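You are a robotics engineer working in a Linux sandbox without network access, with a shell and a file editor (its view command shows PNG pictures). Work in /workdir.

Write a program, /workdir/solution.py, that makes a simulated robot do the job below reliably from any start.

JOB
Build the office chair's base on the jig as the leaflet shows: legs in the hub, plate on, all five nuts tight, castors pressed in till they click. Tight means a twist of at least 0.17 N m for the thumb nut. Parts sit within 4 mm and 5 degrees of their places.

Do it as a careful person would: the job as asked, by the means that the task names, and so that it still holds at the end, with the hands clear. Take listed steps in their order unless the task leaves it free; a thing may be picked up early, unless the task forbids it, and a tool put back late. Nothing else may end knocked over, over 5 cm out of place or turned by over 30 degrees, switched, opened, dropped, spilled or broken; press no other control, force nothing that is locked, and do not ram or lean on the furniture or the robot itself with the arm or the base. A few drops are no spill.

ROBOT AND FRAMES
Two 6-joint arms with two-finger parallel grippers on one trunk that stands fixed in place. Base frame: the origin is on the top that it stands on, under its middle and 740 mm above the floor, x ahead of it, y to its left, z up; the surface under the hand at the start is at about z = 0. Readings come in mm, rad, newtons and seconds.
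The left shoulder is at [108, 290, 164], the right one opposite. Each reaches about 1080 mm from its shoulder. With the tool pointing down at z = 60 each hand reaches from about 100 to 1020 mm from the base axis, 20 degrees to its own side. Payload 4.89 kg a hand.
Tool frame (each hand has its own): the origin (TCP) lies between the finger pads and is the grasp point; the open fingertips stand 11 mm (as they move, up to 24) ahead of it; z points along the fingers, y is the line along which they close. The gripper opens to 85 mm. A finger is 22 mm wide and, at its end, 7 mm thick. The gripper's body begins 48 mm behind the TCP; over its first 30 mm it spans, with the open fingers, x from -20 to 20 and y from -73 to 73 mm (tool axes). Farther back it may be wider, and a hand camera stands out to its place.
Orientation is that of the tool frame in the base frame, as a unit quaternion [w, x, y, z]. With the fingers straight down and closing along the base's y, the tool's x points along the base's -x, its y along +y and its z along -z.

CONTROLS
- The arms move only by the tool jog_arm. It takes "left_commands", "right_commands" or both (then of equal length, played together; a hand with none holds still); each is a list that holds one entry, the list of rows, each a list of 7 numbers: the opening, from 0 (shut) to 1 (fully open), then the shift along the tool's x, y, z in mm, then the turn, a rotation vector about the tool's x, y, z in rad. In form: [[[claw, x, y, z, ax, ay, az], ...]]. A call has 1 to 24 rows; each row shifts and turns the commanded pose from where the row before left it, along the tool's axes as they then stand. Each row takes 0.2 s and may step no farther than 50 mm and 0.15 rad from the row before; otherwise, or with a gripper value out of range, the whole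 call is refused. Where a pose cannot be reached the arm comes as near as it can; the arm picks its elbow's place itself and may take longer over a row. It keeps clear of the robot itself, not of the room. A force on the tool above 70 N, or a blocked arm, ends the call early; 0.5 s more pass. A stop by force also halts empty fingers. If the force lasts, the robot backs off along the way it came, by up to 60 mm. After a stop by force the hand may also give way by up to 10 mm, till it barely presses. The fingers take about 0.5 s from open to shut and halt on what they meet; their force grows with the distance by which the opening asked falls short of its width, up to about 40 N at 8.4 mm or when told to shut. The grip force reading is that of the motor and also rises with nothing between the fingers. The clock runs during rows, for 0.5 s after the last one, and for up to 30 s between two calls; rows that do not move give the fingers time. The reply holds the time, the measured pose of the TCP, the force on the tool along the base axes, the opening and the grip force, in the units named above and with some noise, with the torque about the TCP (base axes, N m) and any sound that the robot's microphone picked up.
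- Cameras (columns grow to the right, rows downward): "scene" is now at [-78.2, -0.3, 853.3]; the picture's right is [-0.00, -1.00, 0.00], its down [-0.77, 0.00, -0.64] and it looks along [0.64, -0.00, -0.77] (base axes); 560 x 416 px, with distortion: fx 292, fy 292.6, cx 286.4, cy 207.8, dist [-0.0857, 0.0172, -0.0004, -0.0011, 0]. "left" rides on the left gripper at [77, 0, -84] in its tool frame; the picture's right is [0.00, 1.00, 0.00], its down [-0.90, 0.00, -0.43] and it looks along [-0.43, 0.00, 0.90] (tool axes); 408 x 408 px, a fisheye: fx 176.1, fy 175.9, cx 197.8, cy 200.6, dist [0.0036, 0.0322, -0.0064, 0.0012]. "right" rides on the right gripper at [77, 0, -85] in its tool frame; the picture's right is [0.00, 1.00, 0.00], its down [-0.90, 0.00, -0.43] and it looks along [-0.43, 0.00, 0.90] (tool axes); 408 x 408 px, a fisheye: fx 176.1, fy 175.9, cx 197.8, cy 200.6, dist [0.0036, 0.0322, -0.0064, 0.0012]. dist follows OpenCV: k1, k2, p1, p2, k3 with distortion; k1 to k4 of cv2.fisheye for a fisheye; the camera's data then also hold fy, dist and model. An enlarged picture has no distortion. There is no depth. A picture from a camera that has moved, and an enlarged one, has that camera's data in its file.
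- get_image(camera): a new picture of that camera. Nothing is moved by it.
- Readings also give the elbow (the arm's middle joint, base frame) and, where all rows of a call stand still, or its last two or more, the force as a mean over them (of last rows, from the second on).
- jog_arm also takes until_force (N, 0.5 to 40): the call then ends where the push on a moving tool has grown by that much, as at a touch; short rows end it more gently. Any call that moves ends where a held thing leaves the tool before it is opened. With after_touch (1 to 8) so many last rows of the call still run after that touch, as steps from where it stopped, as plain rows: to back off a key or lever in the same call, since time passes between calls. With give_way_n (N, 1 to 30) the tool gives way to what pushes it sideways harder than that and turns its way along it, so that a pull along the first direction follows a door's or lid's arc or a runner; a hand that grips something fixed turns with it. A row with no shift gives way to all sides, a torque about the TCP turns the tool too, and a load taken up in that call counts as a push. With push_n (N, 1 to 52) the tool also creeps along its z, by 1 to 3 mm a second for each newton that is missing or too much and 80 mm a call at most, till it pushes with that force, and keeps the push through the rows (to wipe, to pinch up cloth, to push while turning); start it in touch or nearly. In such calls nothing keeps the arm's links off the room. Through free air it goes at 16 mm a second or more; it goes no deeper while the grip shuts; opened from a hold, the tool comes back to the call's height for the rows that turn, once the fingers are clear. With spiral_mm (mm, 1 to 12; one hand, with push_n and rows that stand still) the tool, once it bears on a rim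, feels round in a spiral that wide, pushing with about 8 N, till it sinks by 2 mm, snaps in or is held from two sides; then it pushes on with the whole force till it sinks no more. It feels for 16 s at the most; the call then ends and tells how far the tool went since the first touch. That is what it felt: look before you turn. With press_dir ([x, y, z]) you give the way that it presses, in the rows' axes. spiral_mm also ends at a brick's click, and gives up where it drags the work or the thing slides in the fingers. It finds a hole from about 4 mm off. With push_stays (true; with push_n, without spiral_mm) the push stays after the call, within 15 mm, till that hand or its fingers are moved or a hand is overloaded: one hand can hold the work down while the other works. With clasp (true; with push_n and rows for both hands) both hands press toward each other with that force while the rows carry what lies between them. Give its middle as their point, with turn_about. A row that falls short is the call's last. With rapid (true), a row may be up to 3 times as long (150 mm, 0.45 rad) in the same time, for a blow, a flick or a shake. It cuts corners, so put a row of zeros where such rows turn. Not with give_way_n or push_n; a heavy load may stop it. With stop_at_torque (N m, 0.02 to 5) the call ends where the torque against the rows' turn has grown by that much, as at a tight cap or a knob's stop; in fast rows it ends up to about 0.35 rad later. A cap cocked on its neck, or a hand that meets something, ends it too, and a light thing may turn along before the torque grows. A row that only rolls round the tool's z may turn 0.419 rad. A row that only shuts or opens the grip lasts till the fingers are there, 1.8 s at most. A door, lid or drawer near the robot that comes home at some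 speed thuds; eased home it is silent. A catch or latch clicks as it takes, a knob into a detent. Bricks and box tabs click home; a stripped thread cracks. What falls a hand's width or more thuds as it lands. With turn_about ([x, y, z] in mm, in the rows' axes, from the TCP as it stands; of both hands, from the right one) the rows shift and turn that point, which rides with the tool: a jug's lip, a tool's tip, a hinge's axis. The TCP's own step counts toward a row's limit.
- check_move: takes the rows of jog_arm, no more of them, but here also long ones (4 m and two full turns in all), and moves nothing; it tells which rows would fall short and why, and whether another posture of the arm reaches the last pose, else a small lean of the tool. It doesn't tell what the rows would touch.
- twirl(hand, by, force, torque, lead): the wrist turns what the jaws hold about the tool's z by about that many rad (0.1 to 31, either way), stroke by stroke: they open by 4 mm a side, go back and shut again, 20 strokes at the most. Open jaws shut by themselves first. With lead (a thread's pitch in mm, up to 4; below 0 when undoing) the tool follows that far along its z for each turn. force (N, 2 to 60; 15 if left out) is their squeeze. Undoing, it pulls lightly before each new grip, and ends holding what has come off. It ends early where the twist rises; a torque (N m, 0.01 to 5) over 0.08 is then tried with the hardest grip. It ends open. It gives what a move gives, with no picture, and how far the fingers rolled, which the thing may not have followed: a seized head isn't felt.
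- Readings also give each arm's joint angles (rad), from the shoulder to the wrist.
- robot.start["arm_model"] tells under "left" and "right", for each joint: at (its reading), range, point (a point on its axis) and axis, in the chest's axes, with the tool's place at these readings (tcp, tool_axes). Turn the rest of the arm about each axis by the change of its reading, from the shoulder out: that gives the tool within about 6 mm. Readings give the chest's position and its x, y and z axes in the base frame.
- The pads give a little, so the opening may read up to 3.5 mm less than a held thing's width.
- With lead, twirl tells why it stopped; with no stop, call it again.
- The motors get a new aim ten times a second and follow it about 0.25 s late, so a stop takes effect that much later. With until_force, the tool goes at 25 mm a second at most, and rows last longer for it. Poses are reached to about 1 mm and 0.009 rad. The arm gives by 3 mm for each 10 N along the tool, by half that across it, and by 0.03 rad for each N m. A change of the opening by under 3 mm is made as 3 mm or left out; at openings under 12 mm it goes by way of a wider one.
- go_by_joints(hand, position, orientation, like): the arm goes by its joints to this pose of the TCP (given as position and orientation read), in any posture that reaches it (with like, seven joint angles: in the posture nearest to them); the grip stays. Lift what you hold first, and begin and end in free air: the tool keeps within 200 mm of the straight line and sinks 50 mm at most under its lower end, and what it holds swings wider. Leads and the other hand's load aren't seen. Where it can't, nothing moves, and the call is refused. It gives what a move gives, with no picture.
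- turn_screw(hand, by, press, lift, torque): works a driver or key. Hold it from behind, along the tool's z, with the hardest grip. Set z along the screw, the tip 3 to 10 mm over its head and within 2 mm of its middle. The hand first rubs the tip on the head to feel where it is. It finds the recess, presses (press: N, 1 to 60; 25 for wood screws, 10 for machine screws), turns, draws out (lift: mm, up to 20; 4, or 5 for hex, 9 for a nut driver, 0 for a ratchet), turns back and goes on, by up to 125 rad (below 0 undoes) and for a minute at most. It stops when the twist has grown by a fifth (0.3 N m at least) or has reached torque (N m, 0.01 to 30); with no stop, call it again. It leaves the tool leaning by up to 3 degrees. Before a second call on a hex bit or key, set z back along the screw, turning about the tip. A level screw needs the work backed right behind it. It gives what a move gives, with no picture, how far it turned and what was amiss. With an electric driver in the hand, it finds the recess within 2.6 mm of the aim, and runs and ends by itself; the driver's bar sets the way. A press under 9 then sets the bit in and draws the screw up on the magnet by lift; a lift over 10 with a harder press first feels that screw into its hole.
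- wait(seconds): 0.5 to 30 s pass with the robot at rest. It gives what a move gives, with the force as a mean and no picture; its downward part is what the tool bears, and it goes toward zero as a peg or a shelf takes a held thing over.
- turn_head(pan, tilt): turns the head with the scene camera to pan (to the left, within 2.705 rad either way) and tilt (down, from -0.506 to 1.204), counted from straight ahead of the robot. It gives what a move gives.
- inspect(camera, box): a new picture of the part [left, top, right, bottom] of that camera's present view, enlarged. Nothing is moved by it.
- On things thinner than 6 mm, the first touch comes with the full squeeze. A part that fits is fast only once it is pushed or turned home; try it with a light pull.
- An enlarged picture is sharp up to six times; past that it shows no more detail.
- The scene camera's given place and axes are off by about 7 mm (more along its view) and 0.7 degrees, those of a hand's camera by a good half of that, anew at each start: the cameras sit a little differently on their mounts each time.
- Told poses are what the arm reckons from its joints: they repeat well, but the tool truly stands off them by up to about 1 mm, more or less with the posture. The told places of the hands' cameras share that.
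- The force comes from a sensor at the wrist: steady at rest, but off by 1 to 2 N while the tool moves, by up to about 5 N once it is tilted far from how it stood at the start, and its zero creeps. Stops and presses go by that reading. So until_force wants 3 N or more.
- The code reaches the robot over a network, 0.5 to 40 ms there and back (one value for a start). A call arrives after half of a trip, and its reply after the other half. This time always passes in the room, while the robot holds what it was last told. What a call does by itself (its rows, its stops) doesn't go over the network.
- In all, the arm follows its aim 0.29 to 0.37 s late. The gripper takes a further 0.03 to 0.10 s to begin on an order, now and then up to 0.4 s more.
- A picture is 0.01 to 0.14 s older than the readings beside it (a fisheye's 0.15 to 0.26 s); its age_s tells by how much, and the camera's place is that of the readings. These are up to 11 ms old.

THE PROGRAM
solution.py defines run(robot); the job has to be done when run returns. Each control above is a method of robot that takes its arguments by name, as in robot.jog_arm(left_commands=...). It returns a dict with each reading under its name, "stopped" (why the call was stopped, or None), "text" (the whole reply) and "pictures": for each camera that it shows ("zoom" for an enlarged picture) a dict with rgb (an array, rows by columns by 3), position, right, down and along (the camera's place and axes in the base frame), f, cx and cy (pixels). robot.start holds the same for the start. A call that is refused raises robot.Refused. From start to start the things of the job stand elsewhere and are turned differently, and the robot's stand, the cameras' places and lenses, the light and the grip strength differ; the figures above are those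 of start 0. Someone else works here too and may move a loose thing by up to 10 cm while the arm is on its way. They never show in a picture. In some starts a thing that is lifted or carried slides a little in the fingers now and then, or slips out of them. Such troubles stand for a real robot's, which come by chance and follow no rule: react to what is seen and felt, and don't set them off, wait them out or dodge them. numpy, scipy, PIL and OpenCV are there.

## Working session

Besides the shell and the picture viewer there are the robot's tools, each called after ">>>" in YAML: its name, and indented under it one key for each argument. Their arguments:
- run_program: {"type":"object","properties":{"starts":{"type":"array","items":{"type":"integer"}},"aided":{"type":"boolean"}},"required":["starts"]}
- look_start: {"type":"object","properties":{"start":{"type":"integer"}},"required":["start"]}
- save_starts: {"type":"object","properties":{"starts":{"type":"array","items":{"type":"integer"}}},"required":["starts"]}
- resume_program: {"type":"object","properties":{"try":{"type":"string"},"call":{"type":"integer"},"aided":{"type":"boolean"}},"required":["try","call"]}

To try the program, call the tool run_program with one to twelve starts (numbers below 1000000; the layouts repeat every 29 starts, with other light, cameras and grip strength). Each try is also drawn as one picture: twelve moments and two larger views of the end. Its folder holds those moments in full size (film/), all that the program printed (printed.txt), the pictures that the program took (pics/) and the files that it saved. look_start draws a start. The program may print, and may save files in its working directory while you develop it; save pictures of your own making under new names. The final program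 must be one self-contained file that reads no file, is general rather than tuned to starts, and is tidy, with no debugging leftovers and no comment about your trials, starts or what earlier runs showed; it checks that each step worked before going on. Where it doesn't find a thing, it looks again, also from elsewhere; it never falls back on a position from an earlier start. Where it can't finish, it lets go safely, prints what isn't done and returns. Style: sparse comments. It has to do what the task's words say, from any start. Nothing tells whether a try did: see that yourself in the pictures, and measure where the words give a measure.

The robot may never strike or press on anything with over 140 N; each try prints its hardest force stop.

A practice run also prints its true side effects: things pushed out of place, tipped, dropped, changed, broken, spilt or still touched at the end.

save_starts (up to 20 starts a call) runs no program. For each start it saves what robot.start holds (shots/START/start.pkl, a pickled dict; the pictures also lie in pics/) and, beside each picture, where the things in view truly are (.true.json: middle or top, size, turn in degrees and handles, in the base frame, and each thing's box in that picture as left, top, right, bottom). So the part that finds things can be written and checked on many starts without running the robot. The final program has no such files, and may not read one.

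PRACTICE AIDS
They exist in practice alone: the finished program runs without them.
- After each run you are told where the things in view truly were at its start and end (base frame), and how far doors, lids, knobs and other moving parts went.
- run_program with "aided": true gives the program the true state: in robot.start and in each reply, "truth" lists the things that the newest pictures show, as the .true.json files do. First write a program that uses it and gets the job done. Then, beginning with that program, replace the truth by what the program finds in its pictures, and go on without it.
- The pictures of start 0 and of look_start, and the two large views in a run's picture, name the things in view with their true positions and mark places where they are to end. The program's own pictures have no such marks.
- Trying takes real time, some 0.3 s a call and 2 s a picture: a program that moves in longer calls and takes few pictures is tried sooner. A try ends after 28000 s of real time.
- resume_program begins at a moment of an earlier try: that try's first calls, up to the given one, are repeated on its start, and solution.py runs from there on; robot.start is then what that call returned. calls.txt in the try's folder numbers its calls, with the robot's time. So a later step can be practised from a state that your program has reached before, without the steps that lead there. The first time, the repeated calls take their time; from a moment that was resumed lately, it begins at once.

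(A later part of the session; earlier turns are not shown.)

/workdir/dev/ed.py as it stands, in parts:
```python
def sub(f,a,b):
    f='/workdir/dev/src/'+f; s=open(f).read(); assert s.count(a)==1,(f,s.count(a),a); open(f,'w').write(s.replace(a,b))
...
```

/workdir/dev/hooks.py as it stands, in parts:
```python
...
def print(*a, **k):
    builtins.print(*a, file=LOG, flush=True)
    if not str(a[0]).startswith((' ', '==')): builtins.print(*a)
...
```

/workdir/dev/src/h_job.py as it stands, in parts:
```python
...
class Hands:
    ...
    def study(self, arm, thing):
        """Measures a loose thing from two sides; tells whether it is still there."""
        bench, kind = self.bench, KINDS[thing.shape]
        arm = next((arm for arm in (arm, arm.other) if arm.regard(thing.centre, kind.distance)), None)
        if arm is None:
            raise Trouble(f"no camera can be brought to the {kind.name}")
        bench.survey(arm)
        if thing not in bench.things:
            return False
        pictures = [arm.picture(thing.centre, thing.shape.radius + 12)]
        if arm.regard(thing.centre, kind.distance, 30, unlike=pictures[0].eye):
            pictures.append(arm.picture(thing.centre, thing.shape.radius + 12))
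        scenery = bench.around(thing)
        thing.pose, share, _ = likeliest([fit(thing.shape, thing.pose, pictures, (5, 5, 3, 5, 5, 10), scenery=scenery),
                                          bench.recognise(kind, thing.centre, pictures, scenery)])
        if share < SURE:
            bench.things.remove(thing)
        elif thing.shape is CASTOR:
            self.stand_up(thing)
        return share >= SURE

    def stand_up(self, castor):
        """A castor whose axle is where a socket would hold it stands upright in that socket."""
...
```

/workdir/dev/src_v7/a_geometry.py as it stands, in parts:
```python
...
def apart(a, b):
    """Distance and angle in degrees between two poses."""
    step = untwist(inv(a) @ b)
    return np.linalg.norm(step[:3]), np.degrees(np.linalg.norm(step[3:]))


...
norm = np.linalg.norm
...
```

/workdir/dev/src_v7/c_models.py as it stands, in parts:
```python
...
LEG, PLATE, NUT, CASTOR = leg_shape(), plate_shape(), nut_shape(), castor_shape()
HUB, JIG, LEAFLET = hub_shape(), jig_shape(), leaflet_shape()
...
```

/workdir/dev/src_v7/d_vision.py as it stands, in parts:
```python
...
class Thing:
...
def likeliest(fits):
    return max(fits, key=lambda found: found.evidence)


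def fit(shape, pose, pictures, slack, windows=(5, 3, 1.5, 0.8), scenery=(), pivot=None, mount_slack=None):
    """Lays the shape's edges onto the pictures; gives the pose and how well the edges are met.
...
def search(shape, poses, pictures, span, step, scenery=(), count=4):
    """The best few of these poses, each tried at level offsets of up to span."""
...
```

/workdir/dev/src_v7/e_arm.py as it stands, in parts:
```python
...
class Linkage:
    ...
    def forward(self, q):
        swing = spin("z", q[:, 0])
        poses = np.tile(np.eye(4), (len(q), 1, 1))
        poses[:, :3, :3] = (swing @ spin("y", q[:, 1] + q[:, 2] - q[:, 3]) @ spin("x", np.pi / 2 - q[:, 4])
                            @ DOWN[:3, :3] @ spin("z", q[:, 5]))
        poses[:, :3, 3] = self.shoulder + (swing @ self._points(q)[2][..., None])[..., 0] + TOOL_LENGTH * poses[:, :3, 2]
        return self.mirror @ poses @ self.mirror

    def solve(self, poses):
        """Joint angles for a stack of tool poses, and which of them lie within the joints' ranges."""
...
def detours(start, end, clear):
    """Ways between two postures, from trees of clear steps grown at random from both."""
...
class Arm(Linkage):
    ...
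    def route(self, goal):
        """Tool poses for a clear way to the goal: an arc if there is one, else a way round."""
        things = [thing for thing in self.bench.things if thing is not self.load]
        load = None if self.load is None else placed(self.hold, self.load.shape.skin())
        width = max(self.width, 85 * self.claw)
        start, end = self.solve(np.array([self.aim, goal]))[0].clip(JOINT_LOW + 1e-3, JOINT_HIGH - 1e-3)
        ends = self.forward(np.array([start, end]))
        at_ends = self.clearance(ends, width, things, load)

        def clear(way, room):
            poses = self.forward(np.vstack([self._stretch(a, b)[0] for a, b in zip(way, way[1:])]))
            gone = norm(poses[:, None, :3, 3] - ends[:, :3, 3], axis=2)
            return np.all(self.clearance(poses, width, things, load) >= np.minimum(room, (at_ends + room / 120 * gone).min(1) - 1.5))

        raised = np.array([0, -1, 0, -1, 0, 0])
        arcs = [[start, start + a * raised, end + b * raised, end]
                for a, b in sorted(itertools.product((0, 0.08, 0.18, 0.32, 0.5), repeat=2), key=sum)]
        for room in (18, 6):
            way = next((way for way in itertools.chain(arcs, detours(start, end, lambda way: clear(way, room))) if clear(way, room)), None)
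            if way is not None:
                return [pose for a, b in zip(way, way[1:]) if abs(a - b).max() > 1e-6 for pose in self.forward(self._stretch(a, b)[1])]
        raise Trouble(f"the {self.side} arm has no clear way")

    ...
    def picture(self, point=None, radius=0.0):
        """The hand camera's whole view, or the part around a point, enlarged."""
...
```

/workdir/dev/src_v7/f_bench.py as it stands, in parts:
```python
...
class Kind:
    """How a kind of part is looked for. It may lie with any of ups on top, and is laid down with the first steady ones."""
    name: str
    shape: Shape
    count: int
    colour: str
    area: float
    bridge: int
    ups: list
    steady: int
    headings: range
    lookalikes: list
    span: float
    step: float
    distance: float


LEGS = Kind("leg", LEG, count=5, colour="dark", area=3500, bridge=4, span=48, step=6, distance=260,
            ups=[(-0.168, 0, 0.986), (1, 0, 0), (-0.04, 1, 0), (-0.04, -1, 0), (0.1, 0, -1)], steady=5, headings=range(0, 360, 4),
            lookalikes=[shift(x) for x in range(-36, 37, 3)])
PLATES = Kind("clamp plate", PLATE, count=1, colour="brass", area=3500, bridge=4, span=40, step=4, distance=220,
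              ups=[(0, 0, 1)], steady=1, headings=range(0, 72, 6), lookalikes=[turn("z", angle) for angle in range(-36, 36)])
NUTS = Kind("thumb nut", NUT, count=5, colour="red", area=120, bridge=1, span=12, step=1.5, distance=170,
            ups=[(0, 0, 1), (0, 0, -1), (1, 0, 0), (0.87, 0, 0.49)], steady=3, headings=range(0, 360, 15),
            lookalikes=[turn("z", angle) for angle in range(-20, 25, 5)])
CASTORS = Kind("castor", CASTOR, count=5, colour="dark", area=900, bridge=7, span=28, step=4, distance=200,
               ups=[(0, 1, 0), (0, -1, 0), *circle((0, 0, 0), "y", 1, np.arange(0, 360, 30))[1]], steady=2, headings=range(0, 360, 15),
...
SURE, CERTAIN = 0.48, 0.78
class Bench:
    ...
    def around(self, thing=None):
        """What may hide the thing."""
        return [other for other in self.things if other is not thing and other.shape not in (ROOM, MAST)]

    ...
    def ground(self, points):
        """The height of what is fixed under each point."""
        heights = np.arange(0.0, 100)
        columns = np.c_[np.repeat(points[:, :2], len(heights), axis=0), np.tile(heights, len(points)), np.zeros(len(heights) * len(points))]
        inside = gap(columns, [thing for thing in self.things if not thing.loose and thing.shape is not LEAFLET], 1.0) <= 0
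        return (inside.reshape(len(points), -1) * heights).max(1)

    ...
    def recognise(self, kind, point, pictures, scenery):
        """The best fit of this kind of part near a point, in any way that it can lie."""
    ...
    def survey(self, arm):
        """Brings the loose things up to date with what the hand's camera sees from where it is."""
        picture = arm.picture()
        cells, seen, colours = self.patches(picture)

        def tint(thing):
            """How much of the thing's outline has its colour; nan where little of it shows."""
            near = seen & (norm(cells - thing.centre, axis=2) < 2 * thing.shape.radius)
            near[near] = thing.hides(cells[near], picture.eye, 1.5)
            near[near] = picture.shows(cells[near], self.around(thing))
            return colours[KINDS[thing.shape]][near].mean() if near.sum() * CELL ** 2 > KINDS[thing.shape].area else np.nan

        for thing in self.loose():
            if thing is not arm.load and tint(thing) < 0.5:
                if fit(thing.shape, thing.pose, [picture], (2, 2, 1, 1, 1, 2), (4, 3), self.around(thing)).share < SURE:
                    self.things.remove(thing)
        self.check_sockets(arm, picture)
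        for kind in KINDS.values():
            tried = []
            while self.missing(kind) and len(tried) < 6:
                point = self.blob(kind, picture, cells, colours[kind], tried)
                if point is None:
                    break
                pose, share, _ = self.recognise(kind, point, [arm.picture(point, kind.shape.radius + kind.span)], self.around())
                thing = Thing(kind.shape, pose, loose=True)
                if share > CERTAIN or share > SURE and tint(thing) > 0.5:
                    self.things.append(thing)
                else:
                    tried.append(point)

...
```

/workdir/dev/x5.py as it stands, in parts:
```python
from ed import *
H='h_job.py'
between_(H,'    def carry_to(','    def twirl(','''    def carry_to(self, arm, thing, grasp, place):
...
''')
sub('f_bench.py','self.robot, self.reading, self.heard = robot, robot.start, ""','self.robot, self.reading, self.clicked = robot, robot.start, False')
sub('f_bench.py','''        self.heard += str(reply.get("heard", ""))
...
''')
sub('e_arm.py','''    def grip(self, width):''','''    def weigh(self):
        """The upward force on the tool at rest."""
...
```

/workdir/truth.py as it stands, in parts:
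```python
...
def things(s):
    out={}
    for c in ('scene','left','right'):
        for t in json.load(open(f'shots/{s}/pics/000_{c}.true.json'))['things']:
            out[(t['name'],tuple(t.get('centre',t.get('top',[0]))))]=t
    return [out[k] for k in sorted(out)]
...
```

```bash
cd /workdir/dev; cat hooks.py; cat lib.py; cat t16.py; ls ../runs | tail -30
```

```text
# ---- dev hooks
import pickle, time, base64, zlib, sys, traceback
np.set_printoptions(precision=1, suppress=True, linewidth=220)
import builtins, warnings
warnings.simplefilter('ignore')
LOG = open('log.txt', 'w')
def print(*a, **k):
    builtins.print(*a, file=LOG, flush=True)
    if not str(a[0]).startswith((' ', '==')): builtins.print(*a)
_call = Bench.call
NCALL = [0]
VERBOSE = [False]
DEG = np.array([1, 1, 1, 57.3, 57.3, 57.3])
T0 = time.time()
def call(self, control, **a):
    try: r = _call(self, control, **a)
    finally: NCALL[0] += 1
    if r.get('stopped') or r.get('heard') or 'push_n' in a or control == 'twirl' or VERBOSE[0] and control not in ('inspect', 'get_image'):
        side = 'left' if ('left_commands' in a or a.get('hand') == 'left' or a.get('camera') == 'left') else 'right'
        extra = [l[:150] for l in r['text'].split('\n') if not l.startswith(('left_', 'right_', 'chest', 'head', 'time:', 'truth', 'left joints allow', 'right joints allow'))]
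        extra = [l.replace('the force on the tool changed by as much as was asked', 'TOUCH').split('; the commanded')[0] for l in extra]
        g = self.reading
        print(f"    #{NCALL[0]} t={r['time']} {control} {({k: v for k, v in a.items() if 'commands' not in k and k != 'press_dir'})} p={g[side+'_position']} F={g[side+'_ft_force']} w={g[side+'_gripper_width']} g={g[side+'_grasp_force']} {extra}")
    return r
Bench.call = call
_pic = Picture.__init__
def pinit(self, data, mount, balls):
    _pic(self, data, mount, balls); self.n = NCALL[0]
    d = dict(data); d['rgb'] = cv2.imencode('.jpg', d['rgb'], [cv2.IMWRITE_JPEG_QUALITY, 98])[1]
    pickle.dump((d, mount, balls), open(f'p{NCALL[0]:04d}.pkl', 'wb'))
Picture.__init__ = pinit
NAMES = {LEG: 'leg', PLATE: 'plate', NUT: 'nut', CASTOR: 'castor'}
ALLN = {**NAMES, HUB: 'hub', LEAFLET: 'leaflet', JIG: 'jig'}
def show(T): return f"{T[:3,3]} ypr {Rotation.from_matrix(T[:3,:3]).as_euler('ZYX', degrees=True)}"
def checkpoint(j, label):
    b = j.bench; parts = [t for t in b.things if t.shape in NAMES]
    st = dict(hub=b.hub.pose, leaflet=b.leaflet.pose, home=j.leaflet_home, left=len(j.steps), mounts=[a.mount for a in b.arms], n=NCALL[0],
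              lenses={h: (b.lenses[h]['cx'], b.lenses[h]['cy'], b.lenses[h]['f']) for h in ('left', 'right')},
              things=[(NAMES[t.shape], t.pose, t.loose) for t in parts],
              dislikes=[(a.side, NAMES[s], k, j.dislikes[a, g]) for a in b.arms for s in NAMES for k, g in enumerate(GRASPS[s]) if j.dislikes[a, g]],
              arms=[(a.claw, a.aim, parts.index(a.load) if a.load in parts else None, a.hold) for a in b.arms])
    pickle.dump(st, open(f'cp_{label}.pkl', 'wb'))
def restore(j):
    b = j.bench; st = pickle.loads(zlib.decompress(base64.b64decode(STATE))); NCALL[0] = st['n']; shapes = {v: k for k, v in NAMES.items()}
    b.set_hub(st['hub']); b.leaflet.pose = st['leaflet']; j.leaflet_home = st['home']; del j.steps[:len(j.steps) - st['left']]
    ts = [Thing(shapes[n], T, l) for n, T, l in st['things']]; b.things += ts
    b.lenses = {h: dict(cx=c[0], cy=c[1], f=c[2], rgb=range(408)) for h, c in st['lenses'].items()}
    for side, s, k, v in st['dislikes']: j.dislikes[getattr(b, side), GRASPS[shapes[s]][k]] = v
    for a, m, (claw, aim, load, hold) in zip(b.arms, st['mounts'], st['arms']):
        a.mount, a.claw, a.aim, a.hold = m, claw, aim, hold; a.load = None if load is None else ts[load]
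        if a.load: a.grasp = Grasp(inv(hold), a.width, 0)
BENCH = [None]
def near(shape, pose):
    c = carry(pose, shape.centre); ts = [t for t in BENCH[0].reading.get('truth', []) if ALLN.get(shape, '?') in t['name']]
    if not ts: return ''
    t = min(ts, key=lambda t: norm(t['centre'] - c))
    return f"| est-true {c - t['centre']} yaw {t['yaw']} tilt {t['tilt']}"
_rec = Bench.recognise
def rec(self, kind, point, pictures, scenery):
    t0 = time.time(); r = _rec(self, kind, point, pictures, scenery); pose, share, ev = r
    print('    recognise', kind.name, [p.n for p in pictures], '->', show(pose), f'{share:.2f} {ev:.0f}', near(kind.shape, pose), f'{time.time()-t0:.1f}s'); return r
Bench.recognise = rec
_fit = fit
def fit(shape, pose, pictures, *a, **k):
    r = _fit(shape, pose, pictures, *a, **k); f = sys._getframe(1)
    while f.f_code.co_name in ('<listcomp>', '<genexpr>', 'likeliest'): f = f.f_back
    who = f.f_code.co_name
    if who in ('check_sockets', 'fitted', 'study', 'glance', 'measure_hold', 'hover', 'tighten', 'find_leaflet', 'calibrate', 'confirm'):
        step = untwist(inv(pose) @ r.pose) * DEG; step[:3] = carry(r.pose, shape.centre) - carry(pose, shape.centre)
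        print('   ', who, ALLN[shape], [p.n for p in pictures], step, f'{r.share:.2f} {r.evidence:.0f}', near(shape, r.pose) if shape in NAMES else show(r.pose) if who != 'hover' else '')
    return r
def logged(cls, method, text=lambda *a: '', after=None):
    f = getattr(cls, method)
    def g(*a, **k):
        print(f'  {method} #{NCALL[0]}', text(*a)); r = f(*a, **k)
        if after: print('   ->', after(r, *a))
        return r
    setattr(cls, method, g)
def about_move(j):
    m = j.move
    return '' if m is None else f'cost {m.cost:.1f} w {m.grasp.width} g {show(m.grasp.pose)} to {"table" if m.place.base is None else "seat"} {show(m.place.pose)}'
logged(Hands, 'take', lambda j, arm, thing, grasp: f'{arm.side} {name(thing)} at {thing.centre} {about_move(j)}', lambda r, j, arm, *a: f'width {arm.width}')
logged(Hands, 'insert', after=lambda r, j, arm, place: f'depth {untwist(inv(place.pose) @ arm.pose @ arm.hold) * DEG}')
for m in ('start_thread', 'set_down', 'press_home', 'tighten', 'slide_leaflet'): logged(Hands, m)
logged(Job, 'lay_down')
logged(Hands, 'look_at', lambda j, p, d: f'{p} {d}')
logged(Job, 'put_aside', lambda j, t: f'{name(t)} {t.centre}')
logged(Job, 'make_room', lambda j, m, *a: f'cost {m.cost:.1f}')
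_attempt = Job.attempt
def attempt(self, label, *a):
    checkpoint(self, label.replace(' ', '')); b = self.bench
    print(f'== {label} call {NCALL[0]} t={b.reading["time"]} real {time.time()-T0:.0f} missing', [b.missing(k) for k in KINDS.values()], flush=True)
    if STOP and label.startswith(STOP): return False
    return _attempt(self, label, *a)
Job.attempt = attempt
_init = Job.__init__
def init(self, robot):
    _init(self, robot); BENCH[0] = self.bench
    if STATE: restore(self)
Job.__init__ = init
STOP = None
logged(Hands, 'swivel', after=lambda r, j, arm, place: f'{r} F {arm.read("ft_force")} T {arm.read("ft_torque")}')
_weigh = Arm.weigh
def weigh(self):
    r = _weigh(self); print(f'    weigh #{NCALL[0]} p={self.read("position")} F={self.read("ft_force")}'); return r
Arm.weigh = weigh
_grip = Arm.grip
def grip(self, width):
    _grip(self, width)
    if width == 0: print(f'    grip #{NCALL[0]} w={self.width} F={self.read("ft_force")} T={self.read("ft_torque")}')
Arm.grip = grip
for _m in ('recover', 'get_bearings', 'fit_leg', 'fit_plate', 'fit_nut', 'fit_castor', 'tidy_up'):
    def _wrap(f):
        def g(*a, **k):
            try: return f(*a, **k)
            except Trouble: raise
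            except Exception: print('NUMERIC', traceback.format_exc()); raise
        return g
    setattr(Job, _m, _wrap(getattr(Job, _m)))
import glob,pickle,sys,time,os
HERE=os.path.dirname(os.path.abspath(__file__))
exec(compile(''.join(open(f).read() for f in sorted(glob.glob(HERE+'/src/[a-z]_*.py'))),'allsrc','exec'))
np.set_printoptions(precision=2,suppress=True,linewidth=190)
sys.path.insert(0,HERE+'/..')
def load(f): return pickle.load(open(f,'rb'))
def overlay(pic,items,sc=1.0,gam=0.7,crop=None):
    im=(255*(pic.data['rgb']/255.)**gam).astype('uint8'); im=cv2.resize(im,None,fx=sc,fy=sc,interpolation=cv2.INTER_CUBIC)
    for sh,T in items:
        for u,v in (pic.project(carry(T,pic.edges(sh,T,())[:,:3]))+.5)*sc-.5: cv2.circle(im,(int(round(u*8)),int(round(v*8))),6,(0,255,0),-1,cv2.LINE_AA,3)
    return im if crop is None else im[crop[1]:crop[3],crop[0]:crop[2]]
def sheet(ims,cols,out=HERE+'/../pics/m.png'):
    w=max(i.shape[1] for i in ims); h=max(i.shape[0] for i in ims); W=np.zeros((h*((len(ims)+cols-1)//cols),w*cols,3),'uint8')
    for k,i in enumerate(ims): W[k//cols*h:k//cols*h+i.shape[0],k%cols*w:k%cols*w+i.shape[1]]=i
    cv2.imwrite(out,W[...,::-1])
def told(s,h):
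    q=s[h+'_orientation']; return frame(s[h+'_position'],Rotation.from_quat([*q[1:],q[0]]).as_matrix())
def jq(s,h): return np.delete(s[h+'_joint angles'],2)[None]
def robot_balls(s):
    out=[]
    for h in('left','right'):
        b=hand_balls(s[h+'_gripper_width']); out+=[Linkage(h).balls(jq(s,h))[0],np.c_[carry(told(s,h),b[:,:3]),b[:,3]]]
    return np.vstack(out)
def true_things(n):
    import json; out={}
    for c in ('scene','left','right'):
        for t in json.load(open(f'{HERE}/../shots/{n}/pics/000_{c}.true.json'))['things']: out[(t['name'],tuple(t['centre']))]=t
    return [out[k] for k in sorted(out)]
def true_hub(n):
    L=[t['centre'] for t in true_things(n) if t['name']=='base leg']; return np.array([min(l[0] for l in L)+195,L[0][1]+401,62])
class FakeRobot:
    def __init__(s,n): s.start=load(f'{HERE}/../shots/{n}/start.pkl')
def rundir(run): return glob.glob(f'{HERE}/../runs/{run[0]:03d}_start{run[1]}' if isinstance(run,tuple) else f'{HERE}/../runs/{run:03d}_*')[0]
def getpic(run,n):
    d,m,b=load(f'{rundir(run)}/p{n:04d}.pkl'); d['rgb']=cv2.imdecode(d['rgb'],1); return Picture(d,m,b)
SH={'leg':LEG,'plate':PLATE,'nut':NUT,'castor':CASTOR}
def bench_at(run,name,n=0):
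    st=load(f'{rundir(run)}/cp_{name}.pkl'); b=Bench(FakeRobot(n)); b.set_hub(st['hub']); b.leaflet.pose=st['leaflet']
    b.things+=[Thing(SH[k],T,l) for k,T,l in st['things']]; return b
def show(T): return f"{T[:3,3]} ypr {Rotation.from_matrix(T[:3,:3]).as_euler('ZYX', degrees=True)}"
def maskim(b,p):
    cells,seen,col=b.patches(p); im=255*(sample(p.data['rgb'],p.project(cells))/255)**.7*np.where(seen,1,.4)[...,None]
    for k,c in((NUTS,(255,0,255)),(PLATES,(255,255,0)),(CASTORS,(0,255,255))): im[col[k]]=im[col[k]]*.6+np.array(c)*.4
    return im.astype('uint8')[::-1,::-1]
def true_bench(n):
    b=Bench(FakeRobot(n)); b.set_hub(shift(*true_hub(n))); b.leaflet.pose=load(HERE+'/leaflets.pkl')[n]
    for t in true_things(n):
        c=shift(*t['centre'])@turn('z',t['yaw'])
        if 'leg' in t['name']: sh,T=LEG,shift(t['centre'][0],t['centre'][1]-151,53.3)@turn('z',90)@turn('y',9.7)
        elif 'plate' in t['name']: sh,T=PLATE,c@turn('z',-18)@shift(z=-8.5)
        elif 'nut' in t['name']: sh,T=NUT,c@shift(z=-10.5)
        else: sh=CASTOR; T=c@(turn('x',90) if t['tilt']>60 else turn('y',t['tilt']))@shift(*-CASTOR.centre)
        b.things.append(Thing(sh,T,True))
    return b
def nm(t): return KINDS[t.shape].name if t.shape in KINDS else {ROOM:'room',JIG:'jig',HUB:'hub',LEAFLET:'leaflet',MAST:'mast'}[t.shape]
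def why(arm,shape,poses,things,top=3):
    out=[]
    for P in poses:
      for g in GRASPS[shape]:
        T=P@g.pose
        if 180-lean(T)>78: continue
        M=np.array([shift(z=up)@T@shift(z=-back) for back,up in ((0,0),(BACK,0),(0,BACK),(BACK/2,0),(0,BACK/2))])
        q,ok=arm.solve(M)
        if not ok.all(): continue
        out.append((arm.clearance(M,g.width+PLAY,things,most=20.).min(),M,g,q))
    out.sort(key=lambda o:-o[0]); print('  ',arm.side,len(out),'reachable')
    for c,M,g,q in out[:top]:
        res=[]
        for t in things:
            A=arm.balls(q); Hn=placed(M,hand_balls(g.width+PLAY))
            ga=gap(A.reshape(-1,4),[t]).reshape(A.shape[:2]); gh=gap(Hn.reshape(-1,4),[t]).reshape(Hn.shape[:2])
            if ga.min()<6: res.append((nm(t),'arm',round(ga.min()),tuple(map(int,np.unravel_index(ga.argmin(),ga.shape)))))
            if gh.min()<3: res.append((nm(t),'hand',round(gh.min()),tuple(map(int,np.unravel_index(gh.argmin(),gh.shape)))))
        print('     ',round(c,1),'w',g.width,'z',M[0][:3,2],'q',q[0],res)
# offline dry run of the planner on true layouts
exec(open('lib.py').read().replace('__file__','"lib.py"'))
print({name(Thing(s,None)):len(g) for s,g in GRASPS.items()})
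SEED=int(os.environ.get('SEED',0))
class Dry(Job):
    def __init__(s,n):
        Job.__init__(s,FakeRobot(n)); s.bench=true_bench(n); s.leaflet_home=s.bench.leaflet.pose; s.steps.pop(0); s.log=[]; r=np.random.default_rng(n+SEED)
        for t in s.bench.loose(CASTORS):
            if abs(t.pose[2,1])>.9 and r.random()<.5: t.pose=t.pose@shift(*CASTOR.centre)@turn('x',180)@shift(*-CASTOR.centre)
    def study(s,arm,thing):
        return True
    def take(s,arm,thing,grasp):
        arm.load,arm.hold,arm.grasp=thing,inv(grasp.pose),grasp; arm.let_go=lambda: setattr(arm,'load',None); s.log.append(f'{arm.side[0].upper()}{name(thing)[:2]}{s.move.cost:.0f}')
    def lift(s,arm): pass
    def swivel(s,arm,place):
        arm.aim=arm.load.pose@inv(arm.hold); arm.jog=lambda *a,**k: None; arm.bench.reading[arm.side+'_gripper_width']=arm.grasp.width
        r=Job.swivel(s,arm,place)
        if r: arm.load.pose=place.pose; s.log[-1]+='~'
        return r
    def set_down(s,arm,place): arm.load.pose=place.pose; s.log[-1]+='>table'
    def insert(s,arm,place):
        if place.cost: s.log[-1]+={-2:'>own',2:'>OTHER',40:'(SWIVEL)'}[place.cost]
        arm.load.pose=place.pose
    def start_thread(s,arm,place): arm.load.pose=place.pose
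    def press_home(s,arm): return True
    def straighten(s,*a): pass
    def glance(s,arm,thing,slack=None): return True
    def tighten(s,nut,seat):
        g=[g for g in GRASPS[NUT] if lean(g.pose)>179 and g.cost<1]
        c=min(awkwardness(a,[nut.pose],g,without(s.bench.things,nut)).min() for a in s.bench.arms)
        if c>2: s.log.append(f'twirl{c:.0f}')
    def slide_leaflet(s,goal):
        b=s.bench; c=s.leaflet_move(goal)
        if c.cost==np.inf: raise Trouble("leaflet out of reach")
        s.log.append(f"LEAF{(goal-s.leaflet_home)[0,3]:.0f},{(goal-s.leaflet_home)[1,3]:.0f}[{c.arm.side[0]}{c.cost:.0f}]"); b.leaflet.pose=goal
    def old(s,goal):
        b=s.bench; c=plan(b.arms,b.things,[b.leaflet],[Place(goal)],[],Counter())
        s.log.append(f'LEAF{(goal-s.leaflet_home)[0,3]:.0f},{(goal-s.leaflet_home)[1,3]:.0f}[{c.arm.side[0]}{c.cost:.0f}]'); b.leaflet.pose=goal
    def recover(s): pass
ATTEMPTS=1
if __name__=='__main__':
  for n in map(int,sys.argv[1:]) if sys.argv[1:] else range(18):
    j=Dry(n); t0=time.time()
    for st in j.steps:
        ok=j.attempt(*st); j.log.append('|')
        if not ok: break
    j.move_leaflet(j.leaflet_home) if apart(j.leaflet_home,j.bench.leaflet.pose)[0]>15 else 0
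    print(n,true_hub(n)[:2],' '.join(j.log),f'{time.time()-t0:.0f}s',flush=True)
040_start0
040_start1
040_start13
040_start14
040_start16
040_start3
040_start33
040_start34
040_start36
040_start41
040_start46
040_start6
041_start34
042_start34
043_start3
043_start34
044_start3
044_start34
045_start12
045_start13
045_start17
045_start29
045_start31
045_start34
045_start4
045_start40
045_start44
045_start6
045_start7
045_start9
```

```bash
cd /workdir/dev; cat src/a_geometry.py; cat src/d_vision.py
```

```text
"""Builds the office chair's base on the jig: legs, clamp plate, thumb nuts, castors.

Lengths are in mm and poses are 4 x 4 matrices in the robot's base frame. Parts are found by fitting
edge models to the pictures, and every grasp and path is checked against a model of the bench.
"""
import contextlib
import itertools
import re
from collections import Counter, namedtuple
from dataclasses import dataclass

import cv2
import numpy as np
from scipy.optimize import least_squares
from scipy.spatial import ConvexHull
from scipy.spatial.transform import Rotation


class Trouble(Exception):
    """A step did not work."""


# ---------------------------------------------------------------- geometry

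def shift(x=0.0, y=0.0, z=0.0):
    pose = np.eye(4)
    pose[:3, 3] = x, y, z
    return pose


def turn(axis, degrees):
    i, j = {"x": (1, 2), "y": (2, 0), "z": (0, 1)}[axis]
    c, s = np.cos(np.radians(degrees)), np.sin(np.radians(degrees))
    pose = np.eye(4)
    pose[i, i], pose[i, j], pose[j, i], pose[j, j] = c, -s, s, c
    return pose


def frame(position, rotation):
    pose = shift(*position)
    pose[:3, :3] = rotation
    return pose


def twist(vector):
    return frame(vector[:3], Rotation.from_rotvec(vector[3:]).as_matrix())


def untwist(pose):
    return np.r_[pose[:3, 3], Rotation.from_matrix(pose[:3, :3]).as_rotvec()]


def carry(pose, points):
    """Points (n, 3) moved by a pose, or by each of a stack of poses."""
    points = np.asarray(points, float)
    moved = points @ np.swapaxes(pose[..., :3, :3], -1, -2)
    return moved + (pose[..., :3, 3] if points.ndim == 1 else pose[..., None, :3, 3])


def unit(vector):
    vector = np.asarray(vector, float)
    return vector / np.maximum(np.linalg.norm(vector, axis=-1, keepdims=True), 1e-9)


def heading(pose):
    return np.degrees(np.arctan2(pose[1, 0], pose[0, 0]))


def lean(pose):
    return np.degrees(np.arccos(np.clip(pose[..., 2, 2], -1, 1)))


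def apart(a, b):
    """Distance and angle in degrees between two poses."""
    step = untwist(inv(a) @ b)
    return np.linalg.norm(step[:3]), np.degrees(np.linalg.norm(step[3:]))


inv = np.linalg.inv
norm = np.linalg.norm
DOWN = turn("y", 180)


# ---------------------------------------------------------------- seeing

@dataclass(eq=False)
class Thing:
    shape: Shape
    pose: np.ndarray
    loose: bool = False

    @property
    def centre(self):
        return carry(self.pose, self.shape.centre)

    def hides(self, points, eye, skin=0.5):
        rays = unit(eye - points)
        near = norm(np.cross(self.centre - points, rays), axis=1) < self.shape.radius + abs(skin)
        local = inv(self.pose)
        near[near] = self.shape.hides(carry(local, points[near]), carry(local, eye), skin)
        return near


class Picture:
    def __init__(self, data, mount, balls):
        """mount corrects the camera's told pose; balls (x, y, z, radius) stand for the robot."""
        self.data, self.mount = data, mount
        self.told = frame(data["position"], np.transpose([data["right"], data["down"], data["along"]]))
        self.balls = balls[norm(balls[:, :3] - self.eye, axis=1) > balls[:, 3] + 15]
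        self.tones = np.sqrt(data["rgb"].astype(np.float32) / 255)
        self.blurred = {}

    @property
    def eye(self):
        return (self.told @ self.mount)[:3, 3]

    def project(self, points, nudge=np.eye(4)):
        data, pose = self.data, self.told @ self.mount @ nudge
        x, y, z = np.moveaxis((points - pose[:3, 3]) @ pose[:3, :3], -1, 0)
        if data.get("model") == "fisheye":
            radius = np.hypot(x, y) + 1e-9
            angle = np.arctan2(radius, z)
            gain = angle * np.polyval([*data["dist"][3::-1], 1], np.minimum(angle, 1.6) ** 2) / radius
        else:
            gain = 1 / np.maximum(z, 1e-3)
            if data.get("model"):
                gain *= np.polyval([*data["dist"][1::-1], 1], np.minimum((x * x + y * y) * gain ** 2, 2))
        return np.stack([data["cx"] + data["f"] * gain * x, data["cy"] + data.get("fy", data["f"]) * gain * y], -1)

    def scale(self, point):
        """Pixels to the millimetre."""
        return self.data["f"] / norm(point - self.eye)

    def frames(self, pixels):
        inside = np.all((pixels > 4) & (pixels < np.array(self.tones.shape[1::-1]) - 5), axis=-1)
        if self.data.get("model") == "fisheye":
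            inside &= norm(pixels - (self.data["cx"], self.data["cy"]), axis=-1) < 0.46 * len(self.tones)
        return inside

    def shows(self, points, scenery=(), skin=0.5):
        shown = self.frames(self.project(points))
        rays, toward = points[shown] - self.eye, self.balls[:, :3] - self.eye
        depth = np.clip(unit(rays) @ toward.T, 0, norm(rays, axis=1)[:, None])
        miss = (toward ** 2).sum(1) - 2 * depth * (unit(rays) @ toward.T) + depth ** 2
        shown[shown] = np.all(miss > (self.balls[:, 3] + 2) ** 2, axis=1)
        for thing in scenery:
            shown[shown] = ~thing.hides(points[shown], self.eye, skin)
        return shown

    def smooth(self, grain):
        """The blurred picture and the noise of a difference across that grain."""
        if grain not in self.blurred:
            image = cv2.GaussianBlur(self.tones, (0, 0), 0.8 * grain)
            noise = np.percentile(norm(image[::3, 2 * grain:] - image[::3, :-2 * grain], axis=2), 30)
            self.blurred[grain] = image, noise
        return self.blurred[grain]

    def edges(self, shape, pose, scenery):
        """The shape's edge rows that this picture should show, in the shape's frame."""
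        rows = shape.outline(carry(inv(pose), self.eye))
        return rows[self.shows(carry(pose, rows[:, :3]), scenery)]

    def trace(self, rows, pose):
        """Pixels of edge rows, the direction across each, and whether that is known to be the lighter side."""
        pixels = self.project(carry(pose, rows[:, :3]))
        along = unit(self.project(carry(pose, rows[:, :3] + 0.1 * rows[:, 3:6])) - pixels)
        across = along[:, ::-1] * (-1, 1)
        lighter = ((self.project(carry(pose, rows[:, :3] + 0.1 * rows[:, 6:])) - pixels) * across).sum(1)
        return pixels, across * np.where(lighter < 0, -1, 1)[:, None], np.any(rows[:, 6:], axis=1)


def sample(image, pixels):
    pixels = pixels.astype(np.float32)
    return cv2.remap(image, pixels[..., 0], pixels[..., 1], cv2.INTER_CUBIC, borderMode=cv2.BORDER_REPLICATE)


def match(picture, rows, pose, window):
    """For each edge row the likeliest edge within window pixels: its place, the way across it and its weight."""
    pixels, across, sided = picture.trace(rows, pose)
    grain = max(1, round(window / 5))
    image, noise = picture.smooth(grain)
    steps = np.arange(-window - grain, window + 1.1 * grain, grain / 4)
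    probes = pixels[:, None] + steps[:, None] * across[:, None]
    profile = np.mean([sample(image, probes + k * grain * across[:, None, ::-1] * (-1, 1)) for k in (-2, -1, 0, 1, 2)], axis=0)
    change, steps = profile[:, 8:] - profile[:, :-8], steps[5:-5]
    strength = norm(change, axis=2) * ((change.sum(2) > 0) | ~sided[:, None])
    before, middle, after = strength[:, :-2], strength[:, 1:-1], strength[:, 2:]
    peaks = (middle - 1.5 * noise - 0.005).clip(0) * (middle >= before) * (middle > after)
    best = np.arange(len(rows)), np.argmax(np.sqrt(peaks) * np.exp(-(steps / window) ** 2), axis=1)
    vertex = (before - after)[best] / np.minimum(2 * (before - 2 * middle + after)[best], -1e-6)
    offset = steps[best[1]] + grain / 4 * vertex.clip(-1, 1)
    return pixels + offset[:, None] * across, across, (peaks[best] / 0.03).clip(0, 1)


Fit = namedtuple("Fit", "pose share evidence")


def likeliest(fits):
    return max(fits, key=lambda found: found.evidence)


def fit(shape, pose, pictures, slack, windows=(5, 3, 1.5, 0.8), scenery=(), pivot=None, mount_slack=None):
    """Lays the shape's edges onto the pictures; gives the pose and how well the edges are met.

    slack is how far the pose may be off about the pivot (mm and degrees). With mount_slack the pictures' mount
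    is corrected as well.
    """
    pivot = shift(*carry(pose, shape.centre)) if pivot is None else pivot
    slack = np.r_[slack, [] if mount_slack is None else mount_slack]
    slack = np.where(np.arange(len(slack)) % 6 < 3, slack, np.radians(slack))
    numbers, start = np.zeros(len(slack)), inv(pivot) @ pose

    def misses(numbers):
        now = pivot @ twist(numbers[:6] * slack[:6]) @ start
        nudge = np.eye(4) if mount_slack is None else twist(numbers[6:] * slack[6:])
        return np.concatenate([((picture.project(carry(now, rows[:, :3]), nudge) - found) * across).sum(1)
                               for picture, rows, found, across, _, _ in views])

    for window in windows:
        views = []
        for picture in pictures:
            rows = picture.edges(shape, pose, scenery)
            if len(rows) >= 12:
                scale = picture.scale(pivot[:3, 3])
                width = max(2.0, window * scale)
                views.append((picture, rows, *match(picture, rows, pose, width),
                              np.tile([width, 0.3 + 0.15 * scale, min(1.0, 30 / len(rows))], (len(rows), 1))))
        if not views:
            return Fit(pose, 0.0, -np.inf)
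        weights = np.concatenate([view[4] for view in views])
        width, error, share = np.vstack([view[5] for view in views]).T
        for _ in range(3):
            miss = misses(numbers)
            slopes = np.transpose([(misses(numbers + 1e-3 * step) - miss) / 1e-3 for step in np.eye(len(slack))])
            trust = weights * share / error ** 2 / (1 + (3 * miss / width) ** 2)
            numbers -= np.linalg.solve(slopes.T * trust @ slopes + np.eye(len(slack)), slopes.T * trust @ miss + numbers)
        pose = pivot @ twist(numbers[:6] * slack[:6]) @ start
        if mount_slack is not None:
            for picture in pictures:
                picture.mount = picture.mount @ twist(numbers[6:] * slack[6:])
            miss, numbers[6:] = misses(np.r_[numbers[:6], np.zeros(6)]), 0
        else:
            miss = misses(numbers)
    met = np.sqrt(weights) * (abs(miss) < 2 * error)
    return Fit(pose, float(met.mean()), float((met - 0.45).sum() - (numbers ** 2).sum()))


def search(shape, poses, pictures, span, step, scenery=(), count=4):
    """The best few of these poses, each tried at level offsets of up to span."""
    ticks = np.arange(-span, span + step / 2, step)
    offsets = box(ticks, ticks, [0])
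    scores, counts = np.zeros((len(poses), len(offsets))), np.zeros((len(poses), len(offsets)))
    ways = circle((0, 0, 0), "z", 1, np.arange(16) * 22.5)[1][:, :2].astype(np.float32)
    for picture in pictures:
        reach = max(1, round(0.7 * step * picture.scale(carry(poses[0], shape.centre))))
        image, noise = picture.smooth(max(1, reach // 3))
        slope = np.stack([cv2.Sobel(image.sum(2), cv2.CV_32F, *order) for order in ((1, 0), (0, 1))], -1) * max(1, reach // 3) / 7
        size = norm(slope, axis=2, keepdims=True) + 1e-6
        answer = np.sqrt(((size - 2 * noise - 0.005) / 0.1).clip(0, 1)) * (slope @ ways.T / size).clip(0) ** 8
        answer = cv2.dilate(answer, cv2.getStructuringElement(cv2.MORPH_ELLIPSE, (2 * reach + 1,) * 2))
        answer = np.dstack([answer, np.maximum(answer, np.roll(answer, 8, axis=2))]) - 0.7 * answer.mean(2, keepdims=True)
        for k, pose in enumerate(poses):
            rows = picture.edges(shape, pose, scenery) if span < shape.radius / 2 else shape.outline(carry(inv(pose), picture.eye))
            rows = rows[::1 + len(rows) // 150]
            _, across, sided = picture.trace(rows, pose)
            pixels = picture.project(carry(pose, rows[:, :3]) + offsets[:, None]).round()
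            inside = picture.frames(pixels)
            u, v = np.moveaxis((pixels * inside[..., None]).astype(int), -1, 0)
            scores[k] += (answer[v, u, np.argmax(across @ ways.T, axis=1) + 16 * ~sided] * inside).sum(1)
            counts[k] += inside.sum(1)
    scores /= counts + 0.2 * counts.max() + 1
    best = []
    for index in np.argsort(-scores, axis=None)[:400]:
        k, j = divmod(index, len(offsets))
        pose = shift(*offsets[j]) @ poses[k]
        if len(best) < count and all(norm(carry(pose, shape.corners) - carry(other, shape.corners), axis=1).max() > 3 * step
                                     for other in best):
            best.append(pose)
    return best
```

```bash
cd /workdir/dev; cat reclog.py; grep -h "recognise castor" ../runs/04[0-5]*/log.txt | grep -E "\[[0-9]+, [0-9]+\]" | python3 -c "
import sys,re,numpy as np
T=[];F=[]
for l in sys.stdin:
    m=re.search(r'\] ([\d.]+) (-?\w+) (\| est-true \[(.*?)\])?',l.split('ypr')[1])
    if not m: print(l); continue
    s,e=float(m[1]),float(m[2]); d=np.linalg.norm(list(map(float,m[4].split()))) if m[4] else 999
    (T if d<12 else F).append((s,e,round(d)))
T=np.array(T); print(len(T),np.percentile(T,[0,1,2,5,50],axis=0)); print(sorted(F))
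"
```

```text
import sys,re,numpy as np,collections
D=collections.defaultdict(list)
for f in sys.argv[1:]:
    for l in open(f):
        m=re.match(r'\s+recognise (.*?) \[(.*?)\] -> \[(.*?)\] ypr \[.*?\] (\S+) (\S+) \| est-true \[(.*?)\]',l)
        if not m: continue
        e=np.linalg.norm([float(v) for v in m.group(6).split()]); sh=float(m.group(4)); ev=float(m.group(5)); z=float(m.group(3).split()[2])
        if sh>0.48: D[m.group(1),len(m.group(2).split(',')),e<14].append((sh,ev,z,e,f.split('/')[-2]))
for k in sorted(D):
    a=np.array([d[:4] for d in D[k]]); print(k,len(a),'share',np.percentile(a[:,0],[0,2,10,50,100]).round(2),'ev',np.percentile(a[:,1],[0,1,3,10,50,90,100]).round(0))
    if not k[2]: print('    ',[(d[0],int(d[1]),int(d[2]),int(d[3]),d[4][-7:]) for d in D[k] if 'start44' not in d[4]][:14])
239 [[  0.65    88.       0.    ]
 [  0.7038  95.52     0.    ]
 [  0.7276 105.       0.    ]
 [  0.75   115.       1.    ]
 [  0.83   153.       1.    ]]
[(0.12, -94.0, 139), (0.4, -18.0, 83), (0.43, -10.0, 23), (0.43, -8.0, 26), (0.48, 11.0, 30), (0.5, 17.0, 27), (0.5, 19.0, 30), (0.51, 20.0, 27), (0.51, 20.0, 29), (0.51, 21.0, 30), (0.53, 26.0, 28), (0.53, 28.0, 32), (0.55, 37.0, 29), (0.68, 34.0, 14)]
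```

```bash
cd /workdir/dev; cat > /tmp/p1.py <<'EOF'
from ed import *
sub('f_bench.py','''    """How a kind of part is looked for. It may lie with any of ups on top, and is laid down with the first steady ones."""''',
'''    """How a kind of part is looked for. It may lie with any of ups on top, and is laid down with the first steady ones."""''')
sub('f_bench.py','''    step: float
    distance: float
''','''    step: float
    distance: float
    evidence: float
''')
sub('f_bench.py','span=48, step=6, distance=260,','span=48, step=6, distance=260, evidence=28,')
sub('f_bench.py','span=40, step=4, distance=220,','span=40, step=4, distance=220, evidence=15,')
sub('f_bench.py','span=12, step=1.5, distance=170,','span=12, step=1.5, distance=170, evidence=-5,')
sub('f_bench.py','span=28, step=4, distance=200,','span=28, step=4, distance=200, evidence=28,')
sub('f_bench.py','''if not thing.loose and thing.shape is not LEAFLET], 1.0) <= 0''','''if not thing.loose and thing.shape not in (LEAFLET, CASTOR)], 1.0) <= 0''')
sub('f_bench.py','''                pose, share, _ = self.recognise(kind, point, [arm.picture(point, kind.shape.radius + kind.span)], self.around())
                thing = Thing(kind.shape, pose, loose=True)
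                if share > CERTAIN or share > SURE and tint(thing) > 0.5:''','''                pose, share, evidence = self.recognise(kind, point, [arm.picture(point, kind.shape.radius + kind.span)], self.around())
                thing = Thing(kind.shape, pose, loose=True)
                if evidence > kind.evidence and (share > CERTAIN or share > SURE and tint(thing) > 0.5):''')
sub('h_job.py','''        thing.pose, share, _ = likeliest([fit(thing.shape, thing.pose, pictures, (5, 5, 3, 5, 5, 10), scenery=scenery),
                                          bench.recognise(kind, thing.centre, pictures, scenery)])
        if share < SURE:
            bench.things.remove(thing)
        elif thing.shape is CASTOR:
            self.stand_up(thing)
        return share >= SURE
''','''        thing.pose, share, evidence = likeliest([fit(thing.shape, thing.pose, pictures, (5, 5, 3, 5, 5, 10), scenery=scenery),
                                                 bench.recognise(kind, thing.centre, pictures, scenery)])
        if share < SURE or evidence < kind.evidence * np.sqrt(len(pictures)):
            bench.things.remove(thing)
        elif thing.shape is CASTOR:
            self.stand_up(thing)
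        return thing in bench.things
''')
sub('e_arm.py','''        """Tool poses for a clear way to the goal: an arc if there is one, else a way round."""''',
'''        """Tool poses for a clear way to the goal: low and straight with a load, else an arc, at need a way round."""''')
sub('e_arm.py','''        raised = np.array([0, -1, 0, -1, 0, 0])
        arcs = [[start, start + a * raised, end + b * raised, end]
                for a, b in sorted(itertools.product((0, 0.08, 0.18, 0.32, 0.5), repeat=2), key=sum)]
        for room in (18, 6):
            way = next((way for way in itertools.chain(arcs, detours(''','''        def level(lift):
            poses = self.forward(np.linspace(start, end, 2 + int(apart(*ends)[0] / 200)))
            poses[:, :2, 3] = np.linspace(*ends[:, :2, 3], len(poses))
            poses[:, 2, 3] = ends[:, 2, 3].max() + lift
            return [start, *self.solve(poses)[0], end]

        raised = np.array([0, -1, 0, -1, 0, 0])
        ways = [level(lift) for lift in (0, 25, 50, 80, 120, 170) if self.load]
        ways += [[start, start + a * raised, end + b * raised, end]
                 for a, b in sorted(itertools.product((0, 0.08, 0.18, 0.32, 0.5), repeat=2), key=sum)]
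        for room in (18, 6):
            way = next((way for way in itertools.chain(ways, detours(''')
sub('e_arm.py','if abs(a - b).max() > 1e-6 for pose','if abs(a - b).max() > 1e-3 for pose')
EOF
python3 /tmp/p1.py 2>&1 || PYTHONPATH=. python3 /tmp/p1.py; grep -n "does not go into" ../runs/045*/log.txt
```

```text
Traceback (most recent call last):
  File "/tmp/p1.py", line 1, in <module>
    from ed import *
ModuleNotFoundError: No module named 'ed'
../runs/045_start44/log.txt:398:castor 1: the castor does not go into its seat
../runs/045_start6/log.txt:513:castor 4: the castor does not go into its seat
../runs/045_start7/log.txt:347:castor 1: the castor does not go into its seat
```

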